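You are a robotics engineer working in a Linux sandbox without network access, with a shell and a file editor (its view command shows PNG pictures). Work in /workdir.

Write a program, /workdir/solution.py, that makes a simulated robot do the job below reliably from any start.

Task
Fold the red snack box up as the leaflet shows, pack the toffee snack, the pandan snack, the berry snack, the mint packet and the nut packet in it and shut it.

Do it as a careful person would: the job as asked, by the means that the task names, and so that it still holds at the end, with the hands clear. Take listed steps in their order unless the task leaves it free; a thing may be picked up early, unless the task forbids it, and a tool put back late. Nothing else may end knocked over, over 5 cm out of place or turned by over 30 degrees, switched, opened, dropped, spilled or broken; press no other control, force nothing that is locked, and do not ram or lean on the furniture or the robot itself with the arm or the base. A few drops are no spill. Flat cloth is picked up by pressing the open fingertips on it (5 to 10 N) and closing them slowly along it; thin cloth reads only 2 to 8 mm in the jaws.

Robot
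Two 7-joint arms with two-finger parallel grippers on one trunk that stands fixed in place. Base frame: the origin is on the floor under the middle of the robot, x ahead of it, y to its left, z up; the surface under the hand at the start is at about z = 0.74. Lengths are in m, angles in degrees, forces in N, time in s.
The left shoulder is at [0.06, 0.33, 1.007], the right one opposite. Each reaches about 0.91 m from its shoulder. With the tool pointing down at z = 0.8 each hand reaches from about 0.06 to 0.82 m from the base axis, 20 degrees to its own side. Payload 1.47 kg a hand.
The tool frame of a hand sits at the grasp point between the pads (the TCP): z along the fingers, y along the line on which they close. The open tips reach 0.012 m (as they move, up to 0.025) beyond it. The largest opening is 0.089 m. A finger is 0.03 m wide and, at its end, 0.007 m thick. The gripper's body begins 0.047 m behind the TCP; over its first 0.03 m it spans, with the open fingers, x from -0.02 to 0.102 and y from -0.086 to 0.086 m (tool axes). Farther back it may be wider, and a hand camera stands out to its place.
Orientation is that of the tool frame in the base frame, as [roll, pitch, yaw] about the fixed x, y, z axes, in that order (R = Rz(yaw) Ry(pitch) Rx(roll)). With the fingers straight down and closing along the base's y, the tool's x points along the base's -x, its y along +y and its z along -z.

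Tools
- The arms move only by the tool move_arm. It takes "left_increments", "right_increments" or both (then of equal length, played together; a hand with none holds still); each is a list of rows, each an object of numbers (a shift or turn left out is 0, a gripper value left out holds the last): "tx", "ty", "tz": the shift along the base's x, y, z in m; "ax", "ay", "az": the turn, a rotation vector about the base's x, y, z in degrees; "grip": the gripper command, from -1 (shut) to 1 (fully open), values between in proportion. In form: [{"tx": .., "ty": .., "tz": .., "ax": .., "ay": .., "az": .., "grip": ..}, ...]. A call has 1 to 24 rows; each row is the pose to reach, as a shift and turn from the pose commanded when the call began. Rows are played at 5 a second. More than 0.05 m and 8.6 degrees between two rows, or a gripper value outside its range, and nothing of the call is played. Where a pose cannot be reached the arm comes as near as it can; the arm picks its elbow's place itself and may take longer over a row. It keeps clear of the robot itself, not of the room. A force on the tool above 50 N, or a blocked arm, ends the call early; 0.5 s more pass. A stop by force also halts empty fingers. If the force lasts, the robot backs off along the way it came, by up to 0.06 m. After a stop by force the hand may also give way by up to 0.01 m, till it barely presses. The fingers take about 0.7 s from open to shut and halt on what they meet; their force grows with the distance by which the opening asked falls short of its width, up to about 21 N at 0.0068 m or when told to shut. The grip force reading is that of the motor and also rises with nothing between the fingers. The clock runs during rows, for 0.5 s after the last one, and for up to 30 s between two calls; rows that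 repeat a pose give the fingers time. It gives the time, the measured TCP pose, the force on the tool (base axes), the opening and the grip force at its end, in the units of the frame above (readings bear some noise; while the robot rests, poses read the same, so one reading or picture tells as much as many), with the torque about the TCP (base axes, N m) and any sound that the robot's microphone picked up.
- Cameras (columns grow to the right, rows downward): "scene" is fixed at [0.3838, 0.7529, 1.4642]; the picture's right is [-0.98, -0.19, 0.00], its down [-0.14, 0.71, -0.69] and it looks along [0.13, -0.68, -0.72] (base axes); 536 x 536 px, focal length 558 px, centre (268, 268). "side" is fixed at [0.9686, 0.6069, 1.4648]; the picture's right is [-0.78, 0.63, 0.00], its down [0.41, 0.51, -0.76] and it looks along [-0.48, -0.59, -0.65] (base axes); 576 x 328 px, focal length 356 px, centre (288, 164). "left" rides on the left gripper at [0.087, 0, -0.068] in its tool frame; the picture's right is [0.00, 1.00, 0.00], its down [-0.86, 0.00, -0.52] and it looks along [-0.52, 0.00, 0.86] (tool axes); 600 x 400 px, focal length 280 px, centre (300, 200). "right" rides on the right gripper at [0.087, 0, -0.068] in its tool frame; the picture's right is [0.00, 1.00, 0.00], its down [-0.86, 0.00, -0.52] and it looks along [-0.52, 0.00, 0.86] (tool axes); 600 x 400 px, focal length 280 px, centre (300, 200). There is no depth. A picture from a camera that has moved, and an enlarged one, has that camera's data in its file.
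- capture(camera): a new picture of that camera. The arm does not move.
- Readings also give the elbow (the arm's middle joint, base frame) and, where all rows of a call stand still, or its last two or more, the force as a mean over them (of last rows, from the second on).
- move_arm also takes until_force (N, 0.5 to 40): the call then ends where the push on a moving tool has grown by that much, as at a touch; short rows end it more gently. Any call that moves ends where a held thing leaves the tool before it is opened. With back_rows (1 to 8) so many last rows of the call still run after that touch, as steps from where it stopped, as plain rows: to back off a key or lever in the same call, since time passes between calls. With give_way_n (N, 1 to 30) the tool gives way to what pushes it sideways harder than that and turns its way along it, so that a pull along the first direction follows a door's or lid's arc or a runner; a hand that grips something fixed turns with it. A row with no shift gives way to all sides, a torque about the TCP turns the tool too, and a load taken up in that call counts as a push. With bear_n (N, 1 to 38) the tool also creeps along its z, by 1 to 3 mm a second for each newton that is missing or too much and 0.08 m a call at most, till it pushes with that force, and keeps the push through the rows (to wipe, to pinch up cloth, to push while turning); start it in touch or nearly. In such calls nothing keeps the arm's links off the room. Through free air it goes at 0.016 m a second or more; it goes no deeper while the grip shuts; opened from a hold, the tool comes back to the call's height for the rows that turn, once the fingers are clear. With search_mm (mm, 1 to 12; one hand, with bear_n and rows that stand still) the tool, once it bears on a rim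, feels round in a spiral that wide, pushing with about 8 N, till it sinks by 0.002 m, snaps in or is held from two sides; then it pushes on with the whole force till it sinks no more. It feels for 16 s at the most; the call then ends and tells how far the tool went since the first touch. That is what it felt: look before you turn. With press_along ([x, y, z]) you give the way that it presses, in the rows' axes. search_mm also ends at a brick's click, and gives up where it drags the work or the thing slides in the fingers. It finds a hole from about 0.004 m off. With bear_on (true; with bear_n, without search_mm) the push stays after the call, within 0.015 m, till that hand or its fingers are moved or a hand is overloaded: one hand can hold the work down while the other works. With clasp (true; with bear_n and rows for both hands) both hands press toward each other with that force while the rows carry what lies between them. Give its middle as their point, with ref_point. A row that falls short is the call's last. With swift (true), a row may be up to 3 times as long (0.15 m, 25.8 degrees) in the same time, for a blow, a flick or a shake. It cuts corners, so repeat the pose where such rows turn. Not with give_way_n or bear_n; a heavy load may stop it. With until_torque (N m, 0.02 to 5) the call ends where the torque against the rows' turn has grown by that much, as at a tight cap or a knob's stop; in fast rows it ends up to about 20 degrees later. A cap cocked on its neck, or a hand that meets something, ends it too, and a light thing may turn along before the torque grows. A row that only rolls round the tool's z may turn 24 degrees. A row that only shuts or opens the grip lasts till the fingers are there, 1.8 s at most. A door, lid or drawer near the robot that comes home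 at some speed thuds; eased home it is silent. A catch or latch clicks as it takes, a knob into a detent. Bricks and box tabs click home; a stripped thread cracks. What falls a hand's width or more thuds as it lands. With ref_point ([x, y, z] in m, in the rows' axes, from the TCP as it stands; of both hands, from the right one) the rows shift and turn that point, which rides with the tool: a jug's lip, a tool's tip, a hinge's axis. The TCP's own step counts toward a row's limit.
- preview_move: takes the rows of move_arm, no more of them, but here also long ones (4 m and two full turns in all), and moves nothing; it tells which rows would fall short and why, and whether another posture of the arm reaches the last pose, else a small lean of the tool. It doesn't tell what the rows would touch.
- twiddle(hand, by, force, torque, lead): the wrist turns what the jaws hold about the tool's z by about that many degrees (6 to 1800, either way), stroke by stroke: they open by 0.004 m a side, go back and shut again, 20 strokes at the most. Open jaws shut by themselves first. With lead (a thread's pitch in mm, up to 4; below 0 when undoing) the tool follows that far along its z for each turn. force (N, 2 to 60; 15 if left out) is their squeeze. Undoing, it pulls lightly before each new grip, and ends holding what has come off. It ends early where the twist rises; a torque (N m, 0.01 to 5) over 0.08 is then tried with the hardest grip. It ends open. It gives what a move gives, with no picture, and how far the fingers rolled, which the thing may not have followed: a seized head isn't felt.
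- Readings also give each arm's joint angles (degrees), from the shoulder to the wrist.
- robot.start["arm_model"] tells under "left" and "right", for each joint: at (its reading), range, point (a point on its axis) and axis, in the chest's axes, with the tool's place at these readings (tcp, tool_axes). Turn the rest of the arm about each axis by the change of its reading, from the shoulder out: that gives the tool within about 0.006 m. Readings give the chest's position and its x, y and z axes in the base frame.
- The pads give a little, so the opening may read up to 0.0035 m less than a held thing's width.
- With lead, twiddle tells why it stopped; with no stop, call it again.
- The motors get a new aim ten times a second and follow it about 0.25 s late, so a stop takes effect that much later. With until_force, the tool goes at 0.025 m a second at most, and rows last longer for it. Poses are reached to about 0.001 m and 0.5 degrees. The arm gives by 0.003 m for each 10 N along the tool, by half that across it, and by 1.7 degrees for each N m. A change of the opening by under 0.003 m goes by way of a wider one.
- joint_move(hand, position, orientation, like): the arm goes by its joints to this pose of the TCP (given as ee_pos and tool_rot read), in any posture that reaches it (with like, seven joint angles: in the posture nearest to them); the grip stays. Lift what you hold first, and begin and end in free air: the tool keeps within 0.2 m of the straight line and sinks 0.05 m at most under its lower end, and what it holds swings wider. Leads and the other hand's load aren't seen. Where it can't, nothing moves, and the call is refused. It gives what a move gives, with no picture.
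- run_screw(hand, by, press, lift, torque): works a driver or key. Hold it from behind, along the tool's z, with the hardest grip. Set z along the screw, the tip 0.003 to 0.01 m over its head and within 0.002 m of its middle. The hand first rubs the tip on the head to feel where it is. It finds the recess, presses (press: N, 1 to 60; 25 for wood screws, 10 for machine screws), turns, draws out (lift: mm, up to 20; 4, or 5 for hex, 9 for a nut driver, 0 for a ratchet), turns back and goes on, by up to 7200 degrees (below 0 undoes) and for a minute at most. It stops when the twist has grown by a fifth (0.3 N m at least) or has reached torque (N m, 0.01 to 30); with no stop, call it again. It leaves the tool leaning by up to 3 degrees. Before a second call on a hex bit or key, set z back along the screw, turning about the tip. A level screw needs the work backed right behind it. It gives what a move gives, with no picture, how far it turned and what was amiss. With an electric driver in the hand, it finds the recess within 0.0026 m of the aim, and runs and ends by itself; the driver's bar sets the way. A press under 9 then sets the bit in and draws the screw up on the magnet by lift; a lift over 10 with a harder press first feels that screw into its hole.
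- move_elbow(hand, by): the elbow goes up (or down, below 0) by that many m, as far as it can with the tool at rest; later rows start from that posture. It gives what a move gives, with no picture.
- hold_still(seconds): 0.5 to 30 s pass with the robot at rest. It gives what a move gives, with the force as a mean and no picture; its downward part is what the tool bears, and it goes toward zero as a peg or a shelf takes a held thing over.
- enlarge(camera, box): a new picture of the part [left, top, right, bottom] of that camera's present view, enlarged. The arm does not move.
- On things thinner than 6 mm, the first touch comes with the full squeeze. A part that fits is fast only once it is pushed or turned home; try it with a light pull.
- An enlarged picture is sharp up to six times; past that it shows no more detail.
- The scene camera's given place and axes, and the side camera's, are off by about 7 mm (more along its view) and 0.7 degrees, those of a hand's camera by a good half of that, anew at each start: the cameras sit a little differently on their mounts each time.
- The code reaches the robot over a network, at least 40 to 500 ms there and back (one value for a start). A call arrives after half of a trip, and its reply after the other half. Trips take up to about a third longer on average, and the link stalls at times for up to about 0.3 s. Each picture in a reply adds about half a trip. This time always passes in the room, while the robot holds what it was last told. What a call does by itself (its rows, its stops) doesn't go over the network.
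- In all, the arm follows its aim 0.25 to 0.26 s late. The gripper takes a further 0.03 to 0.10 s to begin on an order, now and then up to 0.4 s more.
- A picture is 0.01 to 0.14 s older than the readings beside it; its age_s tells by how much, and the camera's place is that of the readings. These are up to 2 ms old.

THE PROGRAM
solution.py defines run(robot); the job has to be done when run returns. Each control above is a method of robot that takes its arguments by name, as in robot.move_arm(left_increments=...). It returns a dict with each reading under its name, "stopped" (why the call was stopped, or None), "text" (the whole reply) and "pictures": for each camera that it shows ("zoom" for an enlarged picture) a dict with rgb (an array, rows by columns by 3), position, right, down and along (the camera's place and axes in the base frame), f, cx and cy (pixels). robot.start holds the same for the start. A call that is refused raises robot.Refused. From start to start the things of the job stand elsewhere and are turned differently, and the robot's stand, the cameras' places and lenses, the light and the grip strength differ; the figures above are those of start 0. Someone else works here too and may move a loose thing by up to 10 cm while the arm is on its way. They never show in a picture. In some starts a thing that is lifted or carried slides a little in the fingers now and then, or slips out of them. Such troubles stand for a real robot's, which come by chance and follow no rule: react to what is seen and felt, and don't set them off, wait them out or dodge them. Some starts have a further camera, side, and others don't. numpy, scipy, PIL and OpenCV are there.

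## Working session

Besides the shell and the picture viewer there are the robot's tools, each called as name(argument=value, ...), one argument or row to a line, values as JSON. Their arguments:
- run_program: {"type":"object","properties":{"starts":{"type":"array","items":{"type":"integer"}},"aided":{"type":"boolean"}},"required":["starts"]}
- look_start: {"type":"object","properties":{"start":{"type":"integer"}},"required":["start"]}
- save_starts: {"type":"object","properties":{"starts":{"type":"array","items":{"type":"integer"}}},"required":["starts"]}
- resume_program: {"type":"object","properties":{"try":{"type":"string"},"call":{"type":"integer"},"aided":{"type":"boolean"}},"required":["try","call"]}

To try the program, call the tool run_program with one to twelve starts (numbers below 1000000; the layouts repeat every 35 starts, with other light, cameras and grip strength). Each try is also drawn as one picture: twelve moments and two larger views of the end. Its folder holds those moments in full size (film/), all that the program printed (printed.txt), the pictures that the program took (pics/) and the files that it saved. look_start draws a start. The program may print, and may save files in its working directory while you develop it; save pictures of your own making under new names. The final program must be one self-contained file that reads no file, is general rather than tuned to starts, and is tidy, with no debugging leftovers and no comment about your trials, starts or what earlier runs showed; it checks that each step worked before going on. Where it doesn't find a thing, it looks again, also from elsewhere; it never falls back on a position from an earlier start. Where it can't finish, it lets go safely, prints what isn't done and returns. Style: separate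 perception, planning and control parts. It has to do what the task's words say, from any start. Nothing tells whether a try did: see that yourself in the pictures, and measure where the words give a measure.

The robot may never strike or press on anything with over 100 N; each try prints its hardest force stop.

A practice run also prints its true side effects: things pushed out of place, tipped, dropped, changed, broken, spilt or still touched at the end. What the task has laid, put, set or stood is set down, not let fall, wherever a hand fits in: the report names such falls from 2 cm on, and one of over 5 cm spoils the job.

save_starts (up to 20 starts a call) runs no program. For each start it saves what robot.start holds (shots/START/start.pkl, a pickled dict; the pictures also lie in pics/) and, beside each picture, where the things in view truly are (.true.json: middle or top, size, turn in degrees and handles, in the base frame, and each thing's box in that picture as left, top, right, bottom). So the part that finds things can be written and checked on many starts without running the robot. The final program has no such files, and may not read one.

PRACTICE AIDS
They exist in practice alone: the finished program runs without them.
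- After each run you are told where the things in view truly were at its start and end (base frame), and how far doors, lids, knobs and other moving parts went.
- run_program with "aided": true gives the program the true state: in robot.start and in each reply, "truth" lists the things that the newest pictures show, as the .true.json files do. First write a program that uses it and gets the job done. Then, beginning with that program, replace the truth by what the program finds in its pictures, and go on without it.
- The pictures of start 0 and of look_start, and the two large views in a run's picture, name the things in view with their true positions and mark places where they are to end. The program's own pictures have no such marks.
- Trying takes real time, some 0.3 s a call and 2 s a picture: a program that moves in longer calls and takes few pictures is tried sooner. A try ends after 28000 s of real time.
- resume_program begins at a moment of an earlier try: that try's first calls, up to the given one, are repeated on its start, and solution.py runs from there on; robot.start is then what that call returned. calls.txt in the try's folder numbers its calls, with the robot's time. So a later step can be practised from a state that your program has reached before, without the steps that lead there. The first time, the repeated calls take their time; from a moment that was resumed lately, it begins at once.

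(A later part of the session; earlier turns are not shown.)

```bash
cd /workdir && cat src/a_common.py src/c_planning.py
```

```text
"""Fold the red snack box as the leaflet shows, pack the five snacks and shut it.

Parts: geometry (the box, the hands), perception (pictures to poses), planning
(poses to paths), control (paths to robot calls) and the job that ties them together.
Lengths are in metres, angles in degrees and forces in newtons.
"""
import math
import re
from dataclasses import dataclass, field, replace

import cv2
import numpy as np
from scipy import ndimage, optimize
from scipy.spatial.transform import Rotation

# ----------------------------------------------------------------------------
# Geometry
# ----------------------------------------------------------------------------

MM = 0.001
UP = np.array([0.0, 0.0, 1.0])
HANDS = ("left", "right")
SIDE = {"left": 1, "right": -1}
SHOULDER = {"left": np.array([0.06, 0.33, 1.007]), "right": np.array([0.06, -0.33, 1.007])}
WRIST_BEHIND_TCP = 0.247
FULL_OPENING = 0.089
FINGER_HALF_WIDTH = 0.015
FINGER_THICKNESS = 0.0065
FINGER_RIB = 0.0065
CARD = 0.003
GIVE = 0.0003  # how far the arm gives along the tool for each newton


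class Setback(Exception):
    """A step did not turn out as it should."""


def other(hand):
    return "right" if hand == "left" else "left"


def vec(*values):
    return np.array(values, float)


def unit(v):
    v = np.asarray(v, float)
    return v / np.linalg.norm(v)


def sin(angle):
    return math.sin(math.radians(angle))


def cos(angle):
    return math.cos(math.radians(angle))


def wrap(angle, period=360.0):
    return (angle + period / 2) % period - period / 2


def azimuth(v):
    return math.degrees(math.atan2(v[1], v[0]))


def level(angle):
    """The level unit vector with this azimuth."""
    return vec(cos(angle), sin(angle), 0)


def rotation(rotvec):
    return Rotation.from_rotvec(np.asarray(rotvec, float), degrees=True).as_matrix()


def tip_length(opening):
    """How far the fingertips reach beyond the TCP; they swing on parallel links."""
    return math.sqrt(0.055 ** 2 - (opening / 2 - 0.009) ** 2) - 0.030


TIP = vec(0, 0, tip_length(0))


@dataclass(frozen=True)
class Pose:
    """A hand's pose: its TCP, the azimuth of its camera's side, and how its back leans.

    The lean is a level vector whose length is the angle from the vertical.
    """
    position: np.ndarray
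    heading: float
    lean: np.ndarray = field(default_factory=lambda: np.zeros(3))

    @classmethod
    def at(cls, point, heading, lean=(0, 0, 0), part=TIP):
        """The pose that brings a part of the hand (tool axes) to a point."""
        pose = cls(np.zeros(3), heading, np.asarray(lean, float))
        return replace(pose, position=point - pose.axes @ part)

    @classmethod
    def from_reading(cls, position, roll_pitch_yaw):
        axes = Rotation.from_euler("xyz", roll_pitch_yaw, degrees=True).as_matrix()
        back = -axes[:, 2]
        lean = level(azimuth(back)) * math.degrees(math.acos(min(1.0, back[2])))
        upright = rotation(np.cross(lean, UP)) @ axes
        return cls(np.array(position, float), azimuth(upright[:, 0]), lean)

    @property
    def axes(self):
        return rotation(np.cross(UP, self.lean)) @ rotation(UP * self.heading) @ np.diag([1.0, -1.0, -1.0])

    @property
    def wrist(self):
        return self.point(vec(0, 0, -WRIST_BEHIND_TCP))

    def point(self, part=TIP):
        return self.position + self.axes @ part

    def shifted(self, shift):
        return replace(self, position=self.position + shift)

    def raised_to(self, height):
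        """The same pose, with the fingertips at least at this height."""
        return self.shifted(UP * max(0.0, height - self.point()[2]))

    def towards(self, other, share):
        return Pose(self.position + (other.position - self.position) * share,
                    self.heading + (other.heading - self.heading) * share,
                    self.lean + (other.lean - self.lean) * share)


def mirrored(outline):
    return [(-x, y) for x, y in outline]


def symmetric(half):
    return half + mirrored(half[::-1])


@dataclass(frozen=True)
class Panel:
    """A panel of the flat blank, in mm: its outline, a point on its crease and the way out from it."""
    parent: str
    crease: tuple
    out: tuple
    outline: list

    @property
    def length(self):
        return max(np.dot(np.subtract(p, self.crease), self.out) for p in self.outline) * MM


def blank_panels():
    """The blank's panels, each after its parent. x runs away from the robot, y towards the lid."""
    side = [(91.5, -78.3), (144.5, -78.3), (144.5, 78.3), (91.5, 78.3)]
    ear = [(94.5, 78.3), (143, 78.3), (143, 119), (132.5, 138.5), (94.5, 138.5)]
    wing = [(87, 142.5), (103, 149), (113, 160), (131.5, 191), (131.5, 265), (87, 281)]
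    panels = {
        "base": Panel(None, (0, 0), (0, 1), symmetric([(91.5, -81.5), (91.5, 81.5)])),
        "front wall": Panel("base", (0, -81.5), (0, -1), symmetric([(91.5, -134.5), (91.5, -81.5)])),
        "wall top": Panel("front wall", (0, -134.5), (0, -1), symmetric([(91.5, -141.4), (91.5, -134.5)])),
        "inner wall": Panel("wall top", (0, -141.4), (0, -1), symmetric([(87.5, -193), (87.5, -141.4)])),
        "back wall": Panel("base", (0, 81.5), (0, 1), symmetric([(91.5, 81.5), (91.5, 134.6)])),
        "lid": Panel("back wall", (0, 134.6), (0, 1), symmetric([(87, 134.6), (87, 287.5)])),
        "flap": Panel("lid", (0, 287.5), (0, 1), symmetric([(82, 287.5), (71, 333)])),
    }
    for name, s in (("near", -1), ("far", 1)):
        panels[f"{name} side"] = Panel("base", (91.5 * s, 0), (s, 0), [(x * s, y) for x, y in side])
        panels[f"{name} wing"] = Panel("lid", (87 * s, 225), (s, 0), [(x * s, y) for x, y in wing])
        for end, e in (("front", -1), ("back", 1)):
            panels[f"{name} {end} ear"] = Panel(f"{name} side", (118 * s, 78.3 * e), (0, e),
                                                [(x * s, y * e) for x, y in ear])
    return panels


PANELS = blank_panels()


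@dataclass(frozen=True)
class Box:
    """The box: the middle of its base on the table, its turn, and how far each crease is folded.

    Its x axis points away from the robot and its y axis to the lid, which lies on the
    robot's left (lid_side 1) or right (lid_side -1).
    """
    centre: np.ndarray
    yaw: float
    lid_side: int
    folds: dict = field(default_factory=dict)

    def way(self, x, y, z=0.0):
        return level(self.yaw) * x + level(self.yaw + 90) * (y * self.lid_side) + UP * z

    def place(self, x, y, z=0.0):
        """The point with these box coordinates, given in mm."""
        return self.centre + self.way(x, y, z) * MM

    def coordinates(self, point):
        """The box coordinates of a point, in mm."""
        return np.array([(point - self.centre) @ self.way(*axis) for axis in np.eye(3)]) / MM

    def heading(self, x, y):
        return azimuth(self.way(x, y))

    def folded(self, folds):
        return replace(self, folds={**self.folds, **folds})

    @property
    def lid_hand(self):
        return "left" if self.lid_side > 0 else "right"

    @property
    def front_hand(self):
        return "right" if self.lid_side > 0 else "left"


@dataclass(frozen=True)
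class Snack:
    """A snack: its size (length, width, height), the middle of its underside and its length's azimuth."""
    name: str
    size: tuple
    centre: np.ndarray = None
    yaw: float = 0.0


SNACKS = (
    Snack("toffee snack", (0.100, 0.038, 0.018)),
    Snack("pandan snack", (0.100, 0.038, 0.018)),
    Snack("berry snack", (0.100, 0.038, 0.018)),
    Snack("mint packet", (0.055, 0.040, 0.018)),
    Snack("nut packet", (0.055, 0.040, 0.020)),
)
# ----------------------------------------------------------------------------
# Planning
# ----------------------------------------------------------------------------

CLEAR_HEIGHT = 0.085
LONGEST_REACH = 0.70


def reach(hand, pose):
    return np.linalg.norm(pose.wrist - SHOULDER[hand])


def working_place(box, edge):
    """Where both hands reach all creases: square to the table's edge, the near panels overhanging it."""
    x = np.clip(0.47, edge + 0.05, edge + 0.10)
    y = np.interp(x, [0.52, 0.56], [0.10, 0.135])
    return replace(box, centre=vec(x, -y * box.lid_side, box.centre[2]), yaw=0.0)


def eased(hand, pose):
    """The pose, leant about the fingertips if its wrist would be too far from the shoulder."""
    offset = (pose.wrist - SHOULDER[hand]) * vec(1, 1, 0)
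    excess = np.linalg.norm(offset) - LONGEST_REACH
    if excess <= 0:
        return pose
    lean = pose.lean - unit(offset) * math.degrees(excess / (WRIST_BEHIND_TCP + TIP[2]))
    return Pose.at(pose.point(), pose.heading, lean)


def routes_apart(starts, goals, height):
    """Routes for both hands: up, out to their own sides, round to the new attitude, in and down."""
    middle = np.mean([goal.position[1] for goal in goals.values()])
    routes = {}
    for hand, side in SIDE.items():
        start, goal = starts[hand].raised_to(height), goals[hand].raised_to(height)
        out = lambda pose: pose.shifted(vec(0, side * max(0.0, 0.16 - side * (pose.position[1] - middle)), 0))
        routes[hand] = [start, out(start), out(goal), goal, goals[hand]]
    return routes


def holding_pose(box, hand, x, y, lean, opening):
    """Spread fingertips on the card at box coordinates; the hand faces and leans to its own side."""
    way = box.way(0, 1 if hand == box.lid_hand else -1)
    corner = vec(FINGER_HALF_WIDTH if lean else 0, 0, tip_length(opening))
    return Pose.at(box.place(x, y, 3), azimuth(way), way * lean, corner)


def blank_in_place(box, goal):
    miss = box.centre - goal.centre
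    return abs(miss[0]) < 0.008 and abs(miss[1]) < 0.025 and abs(box.yaw - goal.yaw) < 2.0


def dragging_strokes(box, goal):
    """For each hand, a stroke that draws its end of the blank towards the goal.

    The card follows by about three quarters, so the stroke starts off the middle and goes too far.
    """
    spots = {box.lid_hand: 200, box.front_hand: -105}
    shifts = {hand: goal.place(0, y) - box.place(0, y) for hand, y in spots.items()}
    longest = max(np.linalg.norm(shift) for shift in shifts.values())
    scale = min(1.3 + 0.005 / longest, 1 + 0.035 / longest, 0.16 / longest)
    strokes = {}
    for hand, y in spots.items():
        heading = box.heading(0, y)
        start = box.place(0, y, 3) - shifts[hand] * scale * 0.12
        strokes[hand] = [Pose.at(start, heading), Pose.at(start + shifts[hand] * scale, heading)]
    return strokes


@dataclass(frozen=True)
class Crease:
    """A level crease, and the shut fingers that work its panel in the upright plane across it."""
    origin: np.ndarray
    out: np.ndarray
    length: float
    heading: float
    corner: np.ndarray
    rib: float

    @classmethod
    def of(cls, box, name, along=0.0, length=None, heading=None):
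        """The crease of a panel, so many mm along it; a longer length takes the panels beyond it along.

        The fingers push with their narrow side, or with their back if a heading along the crease is given.
        """
        panel = PANELS[name]
        origin = box.place(*np.add(panel.crease, np.abs(panel.out[::-1]) * along))
        length = length or panel.length
        out = box.way(*panel.out)
        if heading is None:
            return cls(origin, out, length, azimuth(out), TIP - vec(FINGER_HALF_WIDTH, 0, 0), 0.0)
        back = vec(0, FINGER_THICKNESS * out @ level(heading + 90), 0)
        return cls(origin, out, length, heading, TIP + back, FINGER_RIB)

    def finger(self, out, up, lean=0.0):
        return Pose.at(self.origin + self.out * out + UP * up, self.heading, self.out * lean, self.corner)

    def coordinates(self, pose):
        offset = pose.point(self.corner) - self.origin
        return offset @ self.out, offset[2]

    @staticmethod
    def underside(angle, radius):
        return radius * cos(angle) + CARD / 2 * sin(angle), radius * sin(angle) + CARD / 2 * (1 - cos(angle))

    def on_face(self, angle, radius, lean=0.0):
        """The fingertip's corner on the outer face of the panel, folded by an angle."""
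        return self.finger(*self.underside(angle, radius), lean)


def steps(first, last, step):
    """Evenly spaced values after the first, up to the last."""
    return np.linspace(first, last, max(1, math.ceil(abs(last - first) / step)) + 1)[1:]


def scooping_path(crease, radius, lean):
    """From below the edge of a panel that overhangs the table, till the fingertip bears on its face."""
    path = []
    for angle in [0, *steps(0, 90 - lean, 5)]:
        depth = np.interp(angle, [0, 90 - lean], [0.026, crease.length - radius])
        push = np.interp(angle, [10, 35], [0.004, 0])
        out, up = crease.underside(angle, crease.length)
        path.append(crease.finger(out - push - depth * sin(lean) + crease.rib * cos(lean),
                                  up - depth * cos(lean) - crease.rib * sin(lean), lean))
    return path


def prising_path(crease, start, end_angle):
    """Up the arc of a panel's edge, slowly at first, from where the finger has met that edge."""
    path, travelled = [start] * 5, 0.0
    while travelled < crease.length * math.radians(end_angle):
        travelled += min(0.002 + 0.08 * travelled, 0.008)
        angle = math.degrees(travelled / crease.length)
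        path.append(start.shifted(crease.length * (UP * sin(angle) - crease.out * (1 - cos(angle)))))
    return path


def rearing_path(crease, radius):
    """A fresh hold on the edge of a panel that now stands off the table, and on up to its face."""
    path = [crease.finger(crease.length + 0.004, 0.012), crease.finger(crease.length + 0.004, 0.002)]
    for angle in [10, *steps(10, 55, 4)]:
        out, up = crease.underside(angle, crease.length)
        path.append(crease.finger(out - np.interp(angle, [40, 55], [0.0055, 0.003]), max(0.002, up - 0.009)))
    return path + [crease.on_face(80, radius)]


def ear_path(box, s, e, angles):
    """Poses of a finger on a circle about an ear's crease; 0 is in line with the side.

    The finger trails and rises, or it would tip the side inwards and dig the ear into the floor.
    """
    return [Pose.at(box.place(s * (93 - 45 * sin(a)), e * (78.3 + 45 * cos(a)), np.interp(a, [-10, 90], [8, 18])),
                    box.heading(0, e), box.way(s * cos(a), e * sin(a)) * np.interp(a, [60, 110], [8, 0]))
            for a in angles]


def rolling_path(box):
    """Catch the raised front's free edge under the fingers' end and lead it round and down into the tray.

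    Led so, the front wall stays short of the upright and leaves the ears where they are.
    """
    heading, out = box.heading(0, -1), box.way(0, -1)
    middle = [(-95, 100, 10), (-53, 100, 10), (-53, 100, -3), (-54, 95, -5), (-43, 83, -5), (-33, 70, 0)]
    corner = [(-41, 55, 8), (-41, 42, 8), (-48, 29, 5), (-61, 20, 0), (-72, 17, 0), (-74, 28, 0)]
    return ([Pose.at(box.place(0, y, z), heading, out * lean) for y, z, lean in middle]
            + [Pose.at(box.place(0, y, z), heading, out * lean, TIP + vec(FINGER_HALF_WIDTH, 0, 0))
               for y, z, lean in corner])


def locking_pose(box, y, z, lean):
    """Shut fingers inside the front: one's back bears on the inner wall, its joint (at y, z) on the wall top."""
    return Pose.at(box.place(0, y, z), box.heading(1, 0), box.way(0, 1) * lean, TIP - vec(0, 0, 0.043))


def hoisting_path(crease, last):
    """Up the arc of a long panel's edge: friction lifts it off the table, then the finger slants under it."""
    heights = [0, 0.0013, 0.0035, 0.0065, 0.011, 0.015, 0.02, *steps(0.02, 0.05, 0.006)]
    angles = [math.degrees(math.asin(height / crease.length)) for height in heights]
    lifted, under = angles[6], angles[-1]
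    path = []
    for angle in [*angles, *steps(under, last, math.degrees(0.012 / crease.length))]:
        push = np.interp(angle, [lifted, under], [0.0045, 0])
        depth = np.interp(angle, [lifted, under, last], [0.002, 0.026, 0.017])
        lean = np.interp(angle, [lifted, under, 50, 85], [-1, 25, 25, 0])
        path.append(crease.finger(crease.length * cos(angle) - push - depth * sin(lean),
                                  crease.length * sin(angle) - depth * cos(lean), lean))
    return path


def rocking_path(box, hand, y, lean, opening, first):
    """The holding pose for a place on the lid, swung down about the back wall's crease from an angle."""
    flat = holding_pose(box, hand, 0, y, lean, opening)
    radius = (y + 28 - PANELS["back wall"].crease[1]) * MM
    return [flat.shifted(box.way(0, cos(angle) - 1, sin(angle)) * radius + UP * 0.003) for angle in [first, *steps(first, 0, 4)]]
```

```bash
cd /workdir && cat src/d_control.py src/e_job.py
```

```text
# ----------------------------------------------------------------------------
# Control
# ----------------------------------------------------------------------------

ROWS_PER_CALL = 24
FREE_STEP = 0.045
SINKING_STEP = 0.02
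TURN_STEP = 8.0


class Arms:
    """Plays paths of poses on the two arms and keeps their latest readings."""

    def __init__(self, robot):
        self.robot = robot
        self.reading = robot.start
        self.aim = {}
        self.carrying = False
        self.clicks = 0
        for hand in HANDS:
            self.sync(hand)

    def pose(self, hand):
        return Pose.from_reading(self.reading[f"{hand}_ee_pos"], self.reading[f"{hand}_tool_rot"])

    def force(self, hand):
        return np.array(self.reading[f"{hand}_wrist_force"])

    def opening(self, hand):
        return self.reading[f"{hand}_grip_width"]

    def sync(self, hand):
        """Take the measured pose as the aim, counting the heading as the wrist has wound it."""
        pose = self.pose(hand)
        wound = azimuth(pose.wrist - SHOULDER[hand]) + SIDE[hand] * self.reading[f"{hand}_joint angles"][6]
        self.aim[hand] = replace(pose, heading=wound + wrap(pose.heading - wound))

    def play(self, paths, step=FREE_STEP, **options):
        """Play paths of equal length together; a point is a pose or a pair of pose and opening.

        Gives the reason for an early stop, or None.
        """
        rows = self._interpolate(paths, step)
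        while any(rows.values()):
            batch = {hand: path[:ROWS_PER_CALL] for hand, path in rows.items()}
            increments = {f"{hand}_increments": [self._row(self.aim[hand], *point) for point in path]
                          for hand, path in batch.items()}
            self._take(self.robot.move_arm(**increments, **options))
            stopped = self.reading["stopped"]
            for hand, path in batch.items():
                self.aim[hand] = path[-1][0]
                if stopped:
                    self.sync(hand)
            played = ROWS_PER_CALL
            if stopped:
                if self.carrying or "held thing left" not in stopped:
                    return stopped
                # Open fingers that come off the card are taken for a lost hold.
                played = int(re.search(r"row (\d+)", stopped).group(1)) - 1
            rows = {hand: path[played:] for hand, path in rows.items()}
            if stopped:
                rows = self._interpolate(rows, step)
        return None

    def move(self, paths, step=FREE_STEP, **options):
        """Play paths that must not be stopped."""
        stopped = self.play(paths, step, **options)
        if stopped:
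            raise Setback(f"a move was stopped: {stopped}")

    def glide(self, paths, step=FREE_STEP, within=0.004):
        """Play paths that end in free air, and make sure that their ends are reached."""
        self.move(paths, step)
        for _ in range(3):
            goals = {hand: self.aim[hand] for hand in paths if self._off_aim(hand, within)}
            if not goals:
                return
            for hand in goals:
                self.sync(hand)
            self.move({hand: [goal] for hand, goal in goals.items()}, step)
        for hand in paths:
            if np.linalg.norm(self.pose(hand).position - self.aim[hand].position) > within + 0.004:
                self.sync(hand)
                raise Setback(f"the {hand} hand does not reach its place")

    def travel(self, goals, height, openings=None, within=0.004):
        """Go up to a height, across and down to the goals."""
        openings = openings or {}
        self.glide({hand: [self.aim[hand].raised_to(height), (goal.raised_to(height), openings.get(hand)), goal]
                    for hand, goal in goals.items()}, within=within)

    def regroup(self, goals, height, openings):
        """Take both hands to new goals; they turn only while they are well apart."""
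        routes = routes_apart(self.aim, goals, height)
        self.glide({hand: [route[0], *((pose, openings.get(hand)) for pose in route[1:])]
                    for hand, route in routes.items()})

    def nudge(self, hand, shift, step=FREE_STEP, **options):
        return self.play({hand: [self.aim[hand].shifted(shift)]}, step, **options)

    def stay(self, hand, rows, opening=None, **options):
        return self.play({hand: [(self.aim[hand], opening)] * rows}, **options)

    def wait(self, seconds):
        self._take(self.robot.hold_still(seconds=seconds))

    def press(self, hand, force):
        """Bear down on what is just below the fingertips, and keep the push."""
        way = self._pressing_way(hand)
        self.stay(hand, 5, bear_n=force, bear_on=True, press_along=way.tolist())
        if self.force(hand)[2] < 0.6 * force:
            raise Setback(f"the {hand} hand finds nothing to press on")

    def unpress(self, hand, rise=0.03, step=0.01):
        """Take the push off the way it came, and lift the hand."""
        eased = self.aim[hand].shifted(-self._pressing_way(hand) * 0.012)
        self.move({hand: [eased, eased.shifted(UP * rise)]}, step)
        self.sync(hand)

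    def _take(self, reading):
        self.reading = reading
        self.clicks += str(reading.get("heard")).count("click")

    def _pressing_way(self, hand):
        """Down and a little to the shoulder, since a pressing arm gives outwards."""
        return unit(0.3 * level(azimuth(SHOULDER[hand] - self.aim[hand].position)) - UP)

    def _off_aim(self, hand, within):
        pose, aim = self.pose(hand), self.aim[hand]
        return (np.linalg.norm(pose.position - aim.position) > within
                or np.linalg.norm(self._turn(pose, aim)) > 1.0)

    def _interpolate(self, paths, step):
        rows = {hand: [] for hand in paths}
        last = {hand: self.aim[hand] for hand in paths}
        for points in zip(*paths.values()):
            legs, count = {}, 1
            for hand, point in zip(paths, points):
                pose, opening = point if isinstance(point, tuple) else (point, None)
                pose = self._unwound(hand, pose, last[hand])
                turn = abs(pose.heading - last[hand].heading) + np.linalg.norm(pose.lean - last[hand].lean)
                distance = np.linalg.norm(pose.position - last[hand].position)
                sinking = last[hand].position[2] - pose.position[2]
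                count = max(count, math.ceil(max(distance / step, sinking / SINKING_STEP, turn / TURN_STEP) - 1e-6))
                legs[hand] = pose, opening
            for hand, (pose, opening) in legs.items():
                rows[hand] += [(last[hand].towards(pose, (i + 1) / count), opening) for i in range(count)]
                last[hand] = pose
        return rows

    @staticmethod
    def _unwound(hand, pose, before):
        """Count the heading so that the camera never swings past the shoulder, where the wrist's range ends."""
        if abs(wrap(pose.heading - before.heading)) < 1e-6:
            return replace(pose, heading=before.heading)
        outward = azimuth(pose.wrist - SHOULDER[hand])
        return replace(pose, heading=outward + wrap(pose.heading - outward))

    @staticmethod
    def _turn(start, end):
        return Rotation.from_matrix(end.axes @ start.axes.T).as_rotvec(degrees=True)

    def _row(self, start, pose, opening):
        values = [*(pose.position - start.position), *self._turn(start, pose)]
        row = dict(zip(("tx", "ty", "tz", "ax", "ay", "az"), map(float, values)))
        if opening is not None:
            row["grip"] = float(np.clip(2 * opening / FULL_OPENING - 1, -1, 1))
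        return row
# ----------------------------------------------------------------------------
# The job
# ----------------------------------------------------------------------------

class Job:
    def __init__(self, robot, eyes):
        self.arms = Arms(robot)
        self.eyes = eyes
        self.box = None

    def height(self, above):
        return self.table + above

    def look(self, *hands):
        self.box = self.eyes.find_box(self.box, hands)

    # -- snacks --

    def grasp_pose(self, hand, snack):
        outward = azimuth(snack.centre - SHOULDER[hand])
        heading = outward + wrap(snack.yaw - outward, 180)
        return Pose.at(snack.centre + UP * 0.003, heading, part=vec(0, 0, tip_length(snack.size[1])))

    def move_snack(self, hand, snack, goal, height=0.04):
        arms = self.arms
        grasp = self.grasp_pose(hand, snack)
        arms.travel({hand: grasp.shifted(UP * 0.02)}, self.height(max(height, CLEAR_HEIGHT)), {hand: 0.056})
        arms.glide({hand: [grasp]}, within=0.002)
        arms.stay(hand, 1, opening=0.028)
        put = self.grasp_pose(hand, goal)
        arms.travel({hand: put.shifted(UP * 0.002)}, self.height(height))
        arms.stay(hand, 1, opening=0.048)
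        arms.glide({hand: [arms.aim[hand].raised_to(self.height(max(height, CLEAR_HEIGHT)))]})

    def clear(self):
        self.look()
        for snack, x, y in ((SNACKS[0], 0.66, -0.36),(SNACKS[1], 0.5, -0.43)):
            found = self.eyes.find_snack(snack)
            self.move_snack("right", found, replace(found, centre=vec(x, y, self.table), yaw=90))

    # -- the blank --

    def slide_blank(self):
        """Drag the blank to the table's edge, stroke by stroke, since the fingertips slip on the card."""
        arms = self.arms
        self.look()
        goal = working_place(self.box, self.edge)
        for _ in range(8):
            if blank_in_place(self.box, goal):
                return
            strokes = dragging_strokes(self.box, goal)
            arms.travel({hand: path[0].shifted(UP * 0.003) for hand, path in strokes.items()},
                        self.height(0.05), dict.fromkeys(HANDS, 0.0))
            arms.play({hand: [pose.shifted(-UP * 20 * GIVE) for pose in path] for hand, path in strokes.items()}, 0.007)
            arms.move({hand: [arms.aim[hand].shifted(UP * 0.06)] for hand in HANDS}, 0.02)
            for hand in HANDS:
                arms.sync(hand)
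            self.look()
        raise Setback("the blank does not slide into place")

    def hold(self, holder, x, y, lean, opening, force, ready, near=False):
        """Press the card down with one hand, with the other waiting at a pose."""
        worker = other(holder)
        pose = holding_pose(self.box, holder, x, y, lean, opening)
        if near:
            self.arms.glide({holder: [(pose.shifted(UP * 0.012), opening), pose.shifted(UP * 0.003)]})
            self.arms.glide({worker: [(Pose.at(self.box.place(0, 320, 85), self.box.heading(0, 1)), 0.0), ready]})
        else:
            self.arms.regroup({holder: pose.shifted(UP * 0.003), worker: ready}, self.height(CLEAR_HEIGHT),
                              {holder: opening, worker: 0.0})
        self.arms.press(holder, force)
        self.look(worker)

    def scoop(self, hand, crease, radius, lean=10):
        """Raise a panel that overhangs the table's edge."""
        path = scooping_path(crease, radius, lean)
        beside = path[0].shifted(crease.out * 0.024)
        self.arms.glide({hand: [beside.shifted(UP * 0.05)]})
        self.arms.glide({hand: [beside]}, 0.012, within=0.002)
        self.arms.move({hand: path}, 0.006)

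    def prise(self, hand, crease, radius, force):
        """Raise a panel that lies on the table by the friction of a finger pushed against its edge."""
        arms = self.arms
        self.meet_edge(hand, crease)
        start = crease.finger(crease.length - 0.0035, -0.002, -1)
        arms.move({hand: [start]}, 0.0012)
        arms.move({hand: prising_path(crease, start, 35)}, bear_n=force, press_along=(-crease.out).tolist())
        arms.sync(hand)
        arms.move({hand: rearing_path(crease, radius)}, 0.005)

    def overfold(self, hand, crease, radius, first, last, leans):
        """Bend a panel past the upright, since the card springs back, and let it return."""
        arms = self.arms
        at = lambda angle: crease.on_face(angle, radius, np.interp(angle, [first, last], leans))
        arms.move({hand: [at(angle) for angle in steps(first, last, 6)]})
        arms.wait(4)
        arms.move({hand: [at(angle) for angle in steps(last, 95, 12)] + [crease.finger(0.035, radius, leans[0])]}, 0.015)
        arms.glide({hand: [arms.aim[hand].raised_to(self.height(CLEAR_HEIGHT))]})

    def near_side(self):
        hand, holder = self.box.lid_hand, self.box.front_hand
        crease = lambda: Crease.of(self.box, "near side", heading=self.box.heading(0, 1))
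        self.hold(holder, 35, 0, 20, 0.06, 20, crease().finger(0.065, CLEAR_HEIGHT, 5))
        self.scoop(hand, crease(), 0.037)
        self.overfold(hand, crease(), 0.037, 80, 163, (12, 20))
        self.arms.unpress(holder)

    def far_side(self):
        hand, holder = self.box.front_hand, self.box.lid_hand
        crease = lambda: Crease.of(self.box, "far side")
        self.hold(holder, -12, 0, 20, 0.05, 28, crease().finger(0.06, CLEAR_HEIGHT))
        self.prise(hand, crease(), 0.04, 13)
        self.overfold(hand, crease(), 0.04, 80, 155, (0, 15))
        self.arms.unpress(holder)

    def ears(self, e, last):
        arms = self.arms
        hand, holder = (self.box.lid_hand, self.box.front_hand)[::e]
        self.hold(holder, 0, -50 * e, 12, 0.07, 28,
                  ear_path(self.box, -1, e, [-50])[0].raised_to(self.height(CLEAR_HEIGHT)))
        for s in (-1, 1):
            path = [eased(hand, pose) for pose in ear_path(self.box, s, e, [-65, *steps(-65, last, 10)])]
            arms.travel({hand: path[0]}, self.height(0.08))
            arms.move({hand: path})
            arms.wait(3)
            arms.move({hand: [eased(hand, pose) for pose in ear_path(self.box, s, e, steps(last, 35, 15))]})
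            arms.glide({hand: [arms.aim[hand].raised_to(self.height(0.08))]})
        arms.unpress(holder)

    def front_ears(self):
        self.ears(-1, 120)

    def back_ears(self):
        self.ears(1, 127)

    def front_up(self):
        arms = self.arms
        hand, holder = self.box.front_hand, self.box.lid_hand
        crease = lambda: Crease.of(self.box, "front wall", length=0.1115)
        self.hold(holder, 0, 35, 20, 0.05, 25, crease().finger(0.12, CLEAR_HEIGHT))
        self.hoist(hand, crease(), 80)

    def hoist(self, hand, crease, last):
        self.meet_edge(hand, crease)
        path = hoisting_path(crease, last)
        self.arms.move({hand: path[:1]}, 0.0012)
        for i in range(0, len(path), 6):
            self.arms.move({hand: path[i:i + 6]})
        return path

    def front_over(self):
        arms, box = self.arms, self.box
        hand, holder = box.front_hand, box.lid_hand
        for pose in rolling_path(box):
            arms.move({hand: [pose]}, 0.005)
        if arms.force(hand) @ box.way(0, 1) < 1: raise Setback('missed')
        arms.move({hand: [locking_pose(box, -59, 71, 0)]})
        locked = any(self.press_home(hand, lean) for lean in (7, 10, 5))
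        arms.move({hand: [locking_pose(box, -58, 65, 3), locking_pose(box, -45, 68, 0), locking_pose(box, -45, 128, 0)]}, 0.01)
        arms.unpress(holder)
        if not locked:
            raise Setback("the tabs do not click home")

    def press_home(self, hand, lean):
        """Keep the inner wall pushed against the ears and press the wall top down; tell whether the tabs click."""
        arms, box = self.arms, self.box
        clicks, y = arms.clicks, -68
        for z in (61, 54, *range(48, 22, -3)):
            arms.move({hand: [locking_pose(box, y, z, lean)]}, 0.003)
            force = arms.force(hand)
            if force[2] > 35 or (force[2] > 29 and arms.clicks > clicks):
                break
            y -= np.clip((14 - force @ box.way(0, 1)) / 2, -2, 3)
        return arms.clicks > clicks

    def back_wall(self):
        arms = self.arms
        hand, holder = self.box.lid_hand, self.box.front_hand
        crease = lambda: Crease.of(self.box, "back wall", length=0.2515)
        self.hold(holder, 0, 0, 10, 0.06, 25, crease().finger(0.26, CLEAR_HEIGHT))
        path = self.hoist(hand, crease(), 102)
        arms.wait(3)
        arms.move({hand: path[:-26:-2]})
        arms.glide({hand: [crease().finger(0.26, 0.17)]})
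        arms.unpress(holder)

    def meet_edge(self, hand, crease):
        arms = self.arms
        beside = lambda height: crease.finger(crease.length + 0.007, height, -1)
        arms.glide({hand: [beside(0.02), beside(0.003)]}, within=0.002)
        arms.sync(hand)
        arms.move({hand: [beside(-0.002)]}, 0.0012)

    def lay_back(self):
        arms = self.arms
        hand = self.box.front_hand
        path = rocking_path(self.box, hand, 200, 20, 0.05, 70)
        arms.travel({hand: path[0]}, self.height(0.14), {hand: 0.05})
        arms.move({hand: path})
        self.look(hand)

    def near_wing(self):
        hand, holder = self.box.lid_hand, self.box.front_hand
        crease = lambda: Crease.of(self.box, "near wing", 10, heading=self.box.heading(0, 1))
        self.hold(holder, 30, 205, 20, 0.05, 20, crease().finger(0.055, CLEAR_HEIGHT, 5), True)
        self.scoop(hand, crease(), 0.032)
        self.overfold(hand, crease(), 0.032, 80, 170, (12, 20))
        self.arms.unpress(holder, 0.01)

    def far_wing(self):
        hand, holder = self.box.lid_hand, self.box.front_hand
        crease = lambda: Crease.of(self.box, "far wing")
        self.hold(holder, -15, 220, 20, 0.05, 28, crease().finger(0.052, CLEAR_HEIGHT), True)
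        self.prise(hand, crease(), 0.034, 14)
        self.overfold(hand, crease(), 0.034, 80, 165, (0, 10))
        self.arms.unpress(holder, 0.01)

    def flap(self):
        hand, holder = self.box.lid_hand, self.box.front_hand
        crease = lambda: Crease.of(self.box, "flap")
        self.hold(holder, 0, 180, 20, 0.05, 28, crease().finger(0.053, CLEAR_HEIGHT), True)
        self.prise(hand, crease(), 0.034, 16)
        self.overfold(hand, crease(), 0.034, 80, 180, (0, 0))
        self.arms.unpress(holder, 0.01)

    def stand_up(self):
        arms, box = self.arms, self.box
        hand = box.front_hand
        at = lambda y, z: Pose.at(box.place(0, y, z), box.heading(0, -1))
        arms.glide({box.lid_hand: [Pose.at(box.place(0, 340, 220), box.heading(0, 1))]})
        arms.glide({hand: [(at(200, 110), 0.0), at(110, 125)]})
        arms.move({hand: [at(45, 125), at(-30, 110)]}, 0.008)
        arms.wait(1)
        self.look(hand)

    PHASES = "clear slide_blank near_side far_side front_ears back_ears front_up front_over back_wall lay_back near_wing far_wing flap stand_up".split()
```

```bash
cd /workdir && cat dev.py build.py; cat trr.sh trq.sh; cat exps.py | head -60
```

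```text
import re,sys,pickle,glob,json,traceback,numpy as np,importlib
import prog; importlib.reload(prog)
from prog import *
EDGE={0.32:(0,1,5,6,14,17,21,25,28),0.37:(3,9,10,18,30,32,34),0.418:(2,7,13,15,20,22,23,24,26,27,29,31,33),0.465:(4,8,11,16,19),0.51:(12,)}
AB={'left side':'ls','right side':'rs','left front ear':'lfe','right front ear':'rfe','left back ear':'lbe','right back ear':'rbe','front wall':'F','wall top':'T','inner wall':'I','back wall':'B','lid':'L','left lid wing':'lw','right lid wing':'rw','lid flap':'fl'}
class Spy:
    def __init__(s,robot):
        s.r=robot; s.start=robot.start; s.Refused=robot.Refused; s.calls=0; s.watch=(); s.truth={}; s.job=None; s.shown={}; s.f=open('trace.txt','w'); s.tf=open('truth.jsonl','w'); s.take(robot.start); s.last=robot.start
    def take(s,r):
        for t in r.get('truth') or []: s.truth[t['name'].replace('red snack box ','')]=t
    def log(s,*a): print(*a,file=s.f,flush=True)
    def __getattr__(s,name):
        def call(**kw):
            r=getattr(s.r,name)(**kw); s.calls+=1; s.take(r)
            who='.'.join([f.name for f in traceback.extract_stack() if f.filename.endswith('prog.py') and f.name not in('play','move','run','<lambda>')][-3:])
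            line=f'{s.calls} {who}'
            if 'left_ee_pos' in r:
                s.last=r; line+=f" t{r['t']:.0f}"
                for h in HANDS:
                    f=np.array(r[h+'_wrist_force'])
                    if h+'_increments' in kw or np.linalg.norm(f)>2:
                        p=Pose.from_reading(r[h+'_ee_pos'],r[h+'_tool_rot']); w=r[h+'_grip_width']; q=p.point(vec(0,0,tip_length(w)))
                        b=s.job.box
                        if b is not None: q=b.coordinates(q); f=np.array([f@b.way(*a) for a in np.eye(3)])
                        else: q=q*1000
                        line+=f" {h[0].upper()}({q[0]:.0f},{q[1]:.0f},{q[2]:.1f})"+(f"w{w*1000:.0f}" if w>0.001 else '')+(f"f({f[0]:.1f},{f[1]:.1f},{f[2]:.1f})" if np.linalg.norm(f)>1.5 else '')
                if r['stopped']: line+=' STOP '+r['stopped'][:80]
                for k in r:
                    if 'sound' in k or 'heard' in k: line+=f' {k}={r[k]}'
                for k in('click','thud','crack'):
                    if k in r['text']: line+=' *'+k
            else:
                line+=f' {name} {kw.get("camera")}'; print(json.dumps([s.calls,r.get('truth')]),file=s.tf,flush=True)
            for t in r.get('truth') or []:
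                n=t['name'].replace('red snack box ','')
                if 'now' in t and (abs(t['now']-s.shown.get(n,0))>1.5 or AB[n] in s.watch and 'left_ee_pos' in r): s.shown[n]=t['now']; line+=f" {AB[n]}={t['now']:.0f}"
                if n=='red snack box':
                    v=np.array(t['centre']+[t['yaw']/300,t['tilt']/300])
                    if np.abs(v-s.shown.get(n,0)).max()>0.0015: s.shown[n]=v; line+=f" box{t['centre']}{t['yaw']:.0f}/{t['tilt']}"
            for l in r['text'].split('\n'):
                if 'allow a turn' not in l and not l.startswith('stopped') and not re.match(r'(t|left_[a-z_ ]*|right_[a-z_ ]*|chest[a-z ]*):',l) and l.strip() and 'left_ee_pos' in r: line+=' | '+l[:200]
            s.log(line); return r
        return call
class TruthEyes:
    def __init__(s,spy): s.spy=spy
    def find_box(s,box,hands):
        for h in hands: s.spy.capture(camera=h)
        s.spy.capture(camera='scene')
        T=s.spy.truth; t=T['red snack box']; side=1 if abs(t['yaw'])<90 else -1
        yaw=wrap(t['yaw'],180); c=vec(*t['centre'][:2],0.74)
        if t['tilt']>5:
            b=T['back wall']; yaw=wrap(azimuth(b['axis']),180); side=box.lid_side
            c=vec(*b['pivot'][:2],0.74)-level(yaw+90)*side*0.0815
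        return Box(c,yaw,side)
    def find_snack(s,snack):
        t=s.spy.truth[snack.name]
        return replace(snack,centre=vec(*t['centre'][:2],t['foot_top_z'][0]),yaw=t['yaw']+(90 if 'packet' in snack.name else 0))
def run(robot,at=None,to=None,first=None,layout='3',exp=None):
    spy=Spy(robot); job=Job(spy,TruthEyes(spy)); spy.job=job; ph=list(Job.PHASES)
    job.table=0.74; job.edge=[e for e in EDGE if int(layout) in EDGE[e]][0]
    if at:
        r,p=at.split(':'); st=pickle.load(open(glob.glob(f'/workdir/runs/{int(r):03d}_*')[0]+f'/state_{p}.pkl','rb'))
        job.__dict__.update(st['job']); job.arms.aim=st['aim']; job.arms.reading=st['reading']; spy.calls=st['calls']; spy.truth={**st['truth'],**spy.truth}; spy.shown=st['shown']
        ph=ph[ph.index(first):] if first else ph[ph.index(p)+1:]
    if exp:
        import exps; ph=ph if to else []
        try: getattr(exps,exp)(job,spy)
        except Setback as e: spy.log('SETBACK',e); ph=[]
    for p in ph:
        try: getattr(job,p)()
        except Setback as e: print('SETBACK in',p,e); spy.log('SETBACK',e); break
        rd={k:v for k,v in job.arms.reading.items() if k!='pictures'}
        pickle.dump(dict(job={k:v for k,v in job.__dict__.items() if k not in('arms','eyes')},aim=job.arms.aim,reading=rd,calls=spy.calls,truth=spy.truth,shown=spy.shown),open(f'state_{p}.pkl','wb'))
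        if p==to: break
    spy.capture(camera='scene')
import glob,sys
code='\n\n'.join(open(f).read() for f in sorted(glob.glob('/workdir/src/*.py')))
open('/workdir/prog.py','w').write(code)
if sys.argv[1:]==['final']: open('/workdir/solution.py','w').write(code)
else:
    a=dict(x.split('=') for x in sys.argv[1:])
    open('/workdir/solution.py','w').write(f"import sys; sys.path.insert(0,'/workdir')\nimport dev\ndef run(robot): dev.run(robot,**{a!r})\n")
    if 'at' in a:
        import pickle,prog
        r,ph=a['at'].split(':'); d=glob.glob(f'/workdir/runs/{int(r):03d}_*')[0]
        print('resume',d.split('/')[-1],'call',pickle.load(open(f'{d}/state_{ph}.pkl','rb'))['calls'])
d=$(ls -d runs/*_start* | tail -1); cut -c1-220 $d/trace.txt | sed 's/[LR]([^)]*)w[0-9]*f([^)]*,[23][0-9]\.[0-9])//' | grep -v 'capture [a-z]*$'
python tr.py "$@" | grep -v 'glide t[0-9]* [LR]([-0-9.,]*)\(w[0-9]*\)\?\( [LR]([-0-9.,]*)\(w[0-9]*\)\?\)\?$' | grep -v 'unpress.*held thing'
from prog import *
def shift(job,spy):
    job.slide_blank()
def over1(job,spy):
    arms, box = job.arms, job.box
    hand, holder = box.front_hand, box.lid_hand
    arms.move({hand: [straddling_pose(box, -95, 95, 0, 0.0), straddling_pose(box, -92, 95, 20, 0.05)]})
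    spy.capture(camera=hand)
    for a0,a1 in ((0,30),(30,50),(50,70),(70,90)):
        arms.move({hand: [straddling_pose(box, -86 + 42 * sin(a), 56 + 40 * cos(a), 20, 0.05) for a in steps(a0, a1, 8)]})
        spy.capture(camera=hand)
    spy.capture(camera=holder)
    for a, lean, opening in ((20, 15, 0.046), (40, 10, 0.039)):
        arms.move({hand: [straddling_pose(box, -74 + 32 * cos(a), 55 - 34 * sin(a), lean, opening)]}, 0.004)
        spy.capture(camera=hand)
    spy.capture(camera=holder)
def over2(job,spy):
    arms, box = job.arms, job.box
    hand, holder = box.front_hand, box.lid_hand
    P=lambda y,z,lean,x: Pose.at(box.place(0,y,z),box.heading(0,-1),box.way(0,-1)*lean,TIP+vec(x*MM,0,0))
    for p in ((-95,104,0,0),(-65,104,0,0),(-45,104,0,0),(-45,97,0,0),(-36,85,3,0),(-30,71,6,0),(-43,58,10,15),(-43,45,10,15),(-50,31,5,15),(-62,22,0,15),(-72,19,0,15),(-76,18,0,15)):
        arms.move({hand:[P(*p)]},0.004)
        if p[1] in (97,71,45,22,18): spy.capture(camera=hand)
    arms.move({hand:[P(-55,20,0,15),P(-55,85,0,15)]},0.01)
    spy.capture(camera=hand)
def over3(job,spy):
    arms, box = job.arms, job.box; spy.watch='F T I lfe ls'.split()
    hand, holder = box.front_hand, box.lid_hand
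    P=lambda y,z,lean,x: Pose.at(box.place(0,y,z),box.heading(0,-1),box.way(0,-1)*lean,TIP+vec(x*MM,0,0))
    arms.move({hand:[P(-95,104,0,0),P(-45,104,0,0)]},0.006)
    for p in ((-49,98,0,0),(-56,95,0,0),(-45,85,0,0),(-37,71,3,0),(-49,55,8,15),(-49,43,8,15),(-54,30,5,15),(-63,21,0,15),(-72,18,0,15),(-76,18,0,15)):
        arms.move({hand:[P(*p)]},0.004)
        if p[1] in (95,55,30,18): spy.capture(camera=hand)
        if np.linalg.norm(arms.force(hand))>28: return
    arms.move({hand:[P(-55,20,0,15),P(-55,85,0,15)]},0.01)
    spy.capture(camera=hand)
def click1(job,spy):
    arms, box = job.arms, job.box; spy.watch='F T I'.split(); spy.calls=121
    hand, holder = box.front_hand, box.lid_hand
    P=lambda y,z,lean,x: Pose.at(box.place(0,y,z),box.heading(0,-1),box.way(0,-1)*lean,TIP+vec(x*MM,0,0))
    arms.aim[hand]=replace(P(-76,18,0,15),heading=arms.aim[hand].heading)
    spy.capture(camera=hand)
    for p in ((-78,15,0,15),(-80,12,0,15),(-82,9,0,15),(-84,7,0,15)):
        arms.move({hand:[P(*p)]},0.002)
        if np.linalg.norm(arms.force(hand))>22: break
    spy.capture(camera=hand)
    arms.move({hand:[P(-60,10,0,15)]},0.005)
    spy.capture(camera=hand)
def over4(job,spy):
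    arms, box = job.arms, job.box; spy.watch='F T I rfe rs'.split()
    hand, holder = box.front_hand, box.lid_hand
    P=lambda y,z,lean,x: Pose.at(box.place(0,y,z),box.heading(0,-1),box.way(0,-1)*lean,TIP+vec(x*MM,0,0))
    arms.move({hand:[P(-95,104,0,0),P(-45,104,0,0)]},0.006)
    spy.capture(camera=hand)
    for p in ((-45,96,0,0),(-35,84,0,0),(-28,70,3,0),(-41,55,8,15),(-41,42,8,15),(-48,29,5,15),(-61,20,0,15),(-72,17,0,15),(-80,12,0,15)):
        arms.move({hand:[P(*p)]},0.004)
        if np.linalg.norm(arms.force(hand))>28: return
    arms.move({hand:[P(-55,20,0,15),P(-55,85,0,15)]},0.01)
    spy.capture(camera=hand)
def click2(job,spy):
```

```bash
cd /workdir && cat > solution.py <<'EOF'
import time, os
def run(robot):
    t=time.time()
    robot.hold_still(seconds=15)
    print('wall', round(t%10000), round(time.time()%10000), os.getcwd(), os.cpu_count())
EOF
ls runs | tail -3
```

```text
050_start3
051_start3
052_start3
```

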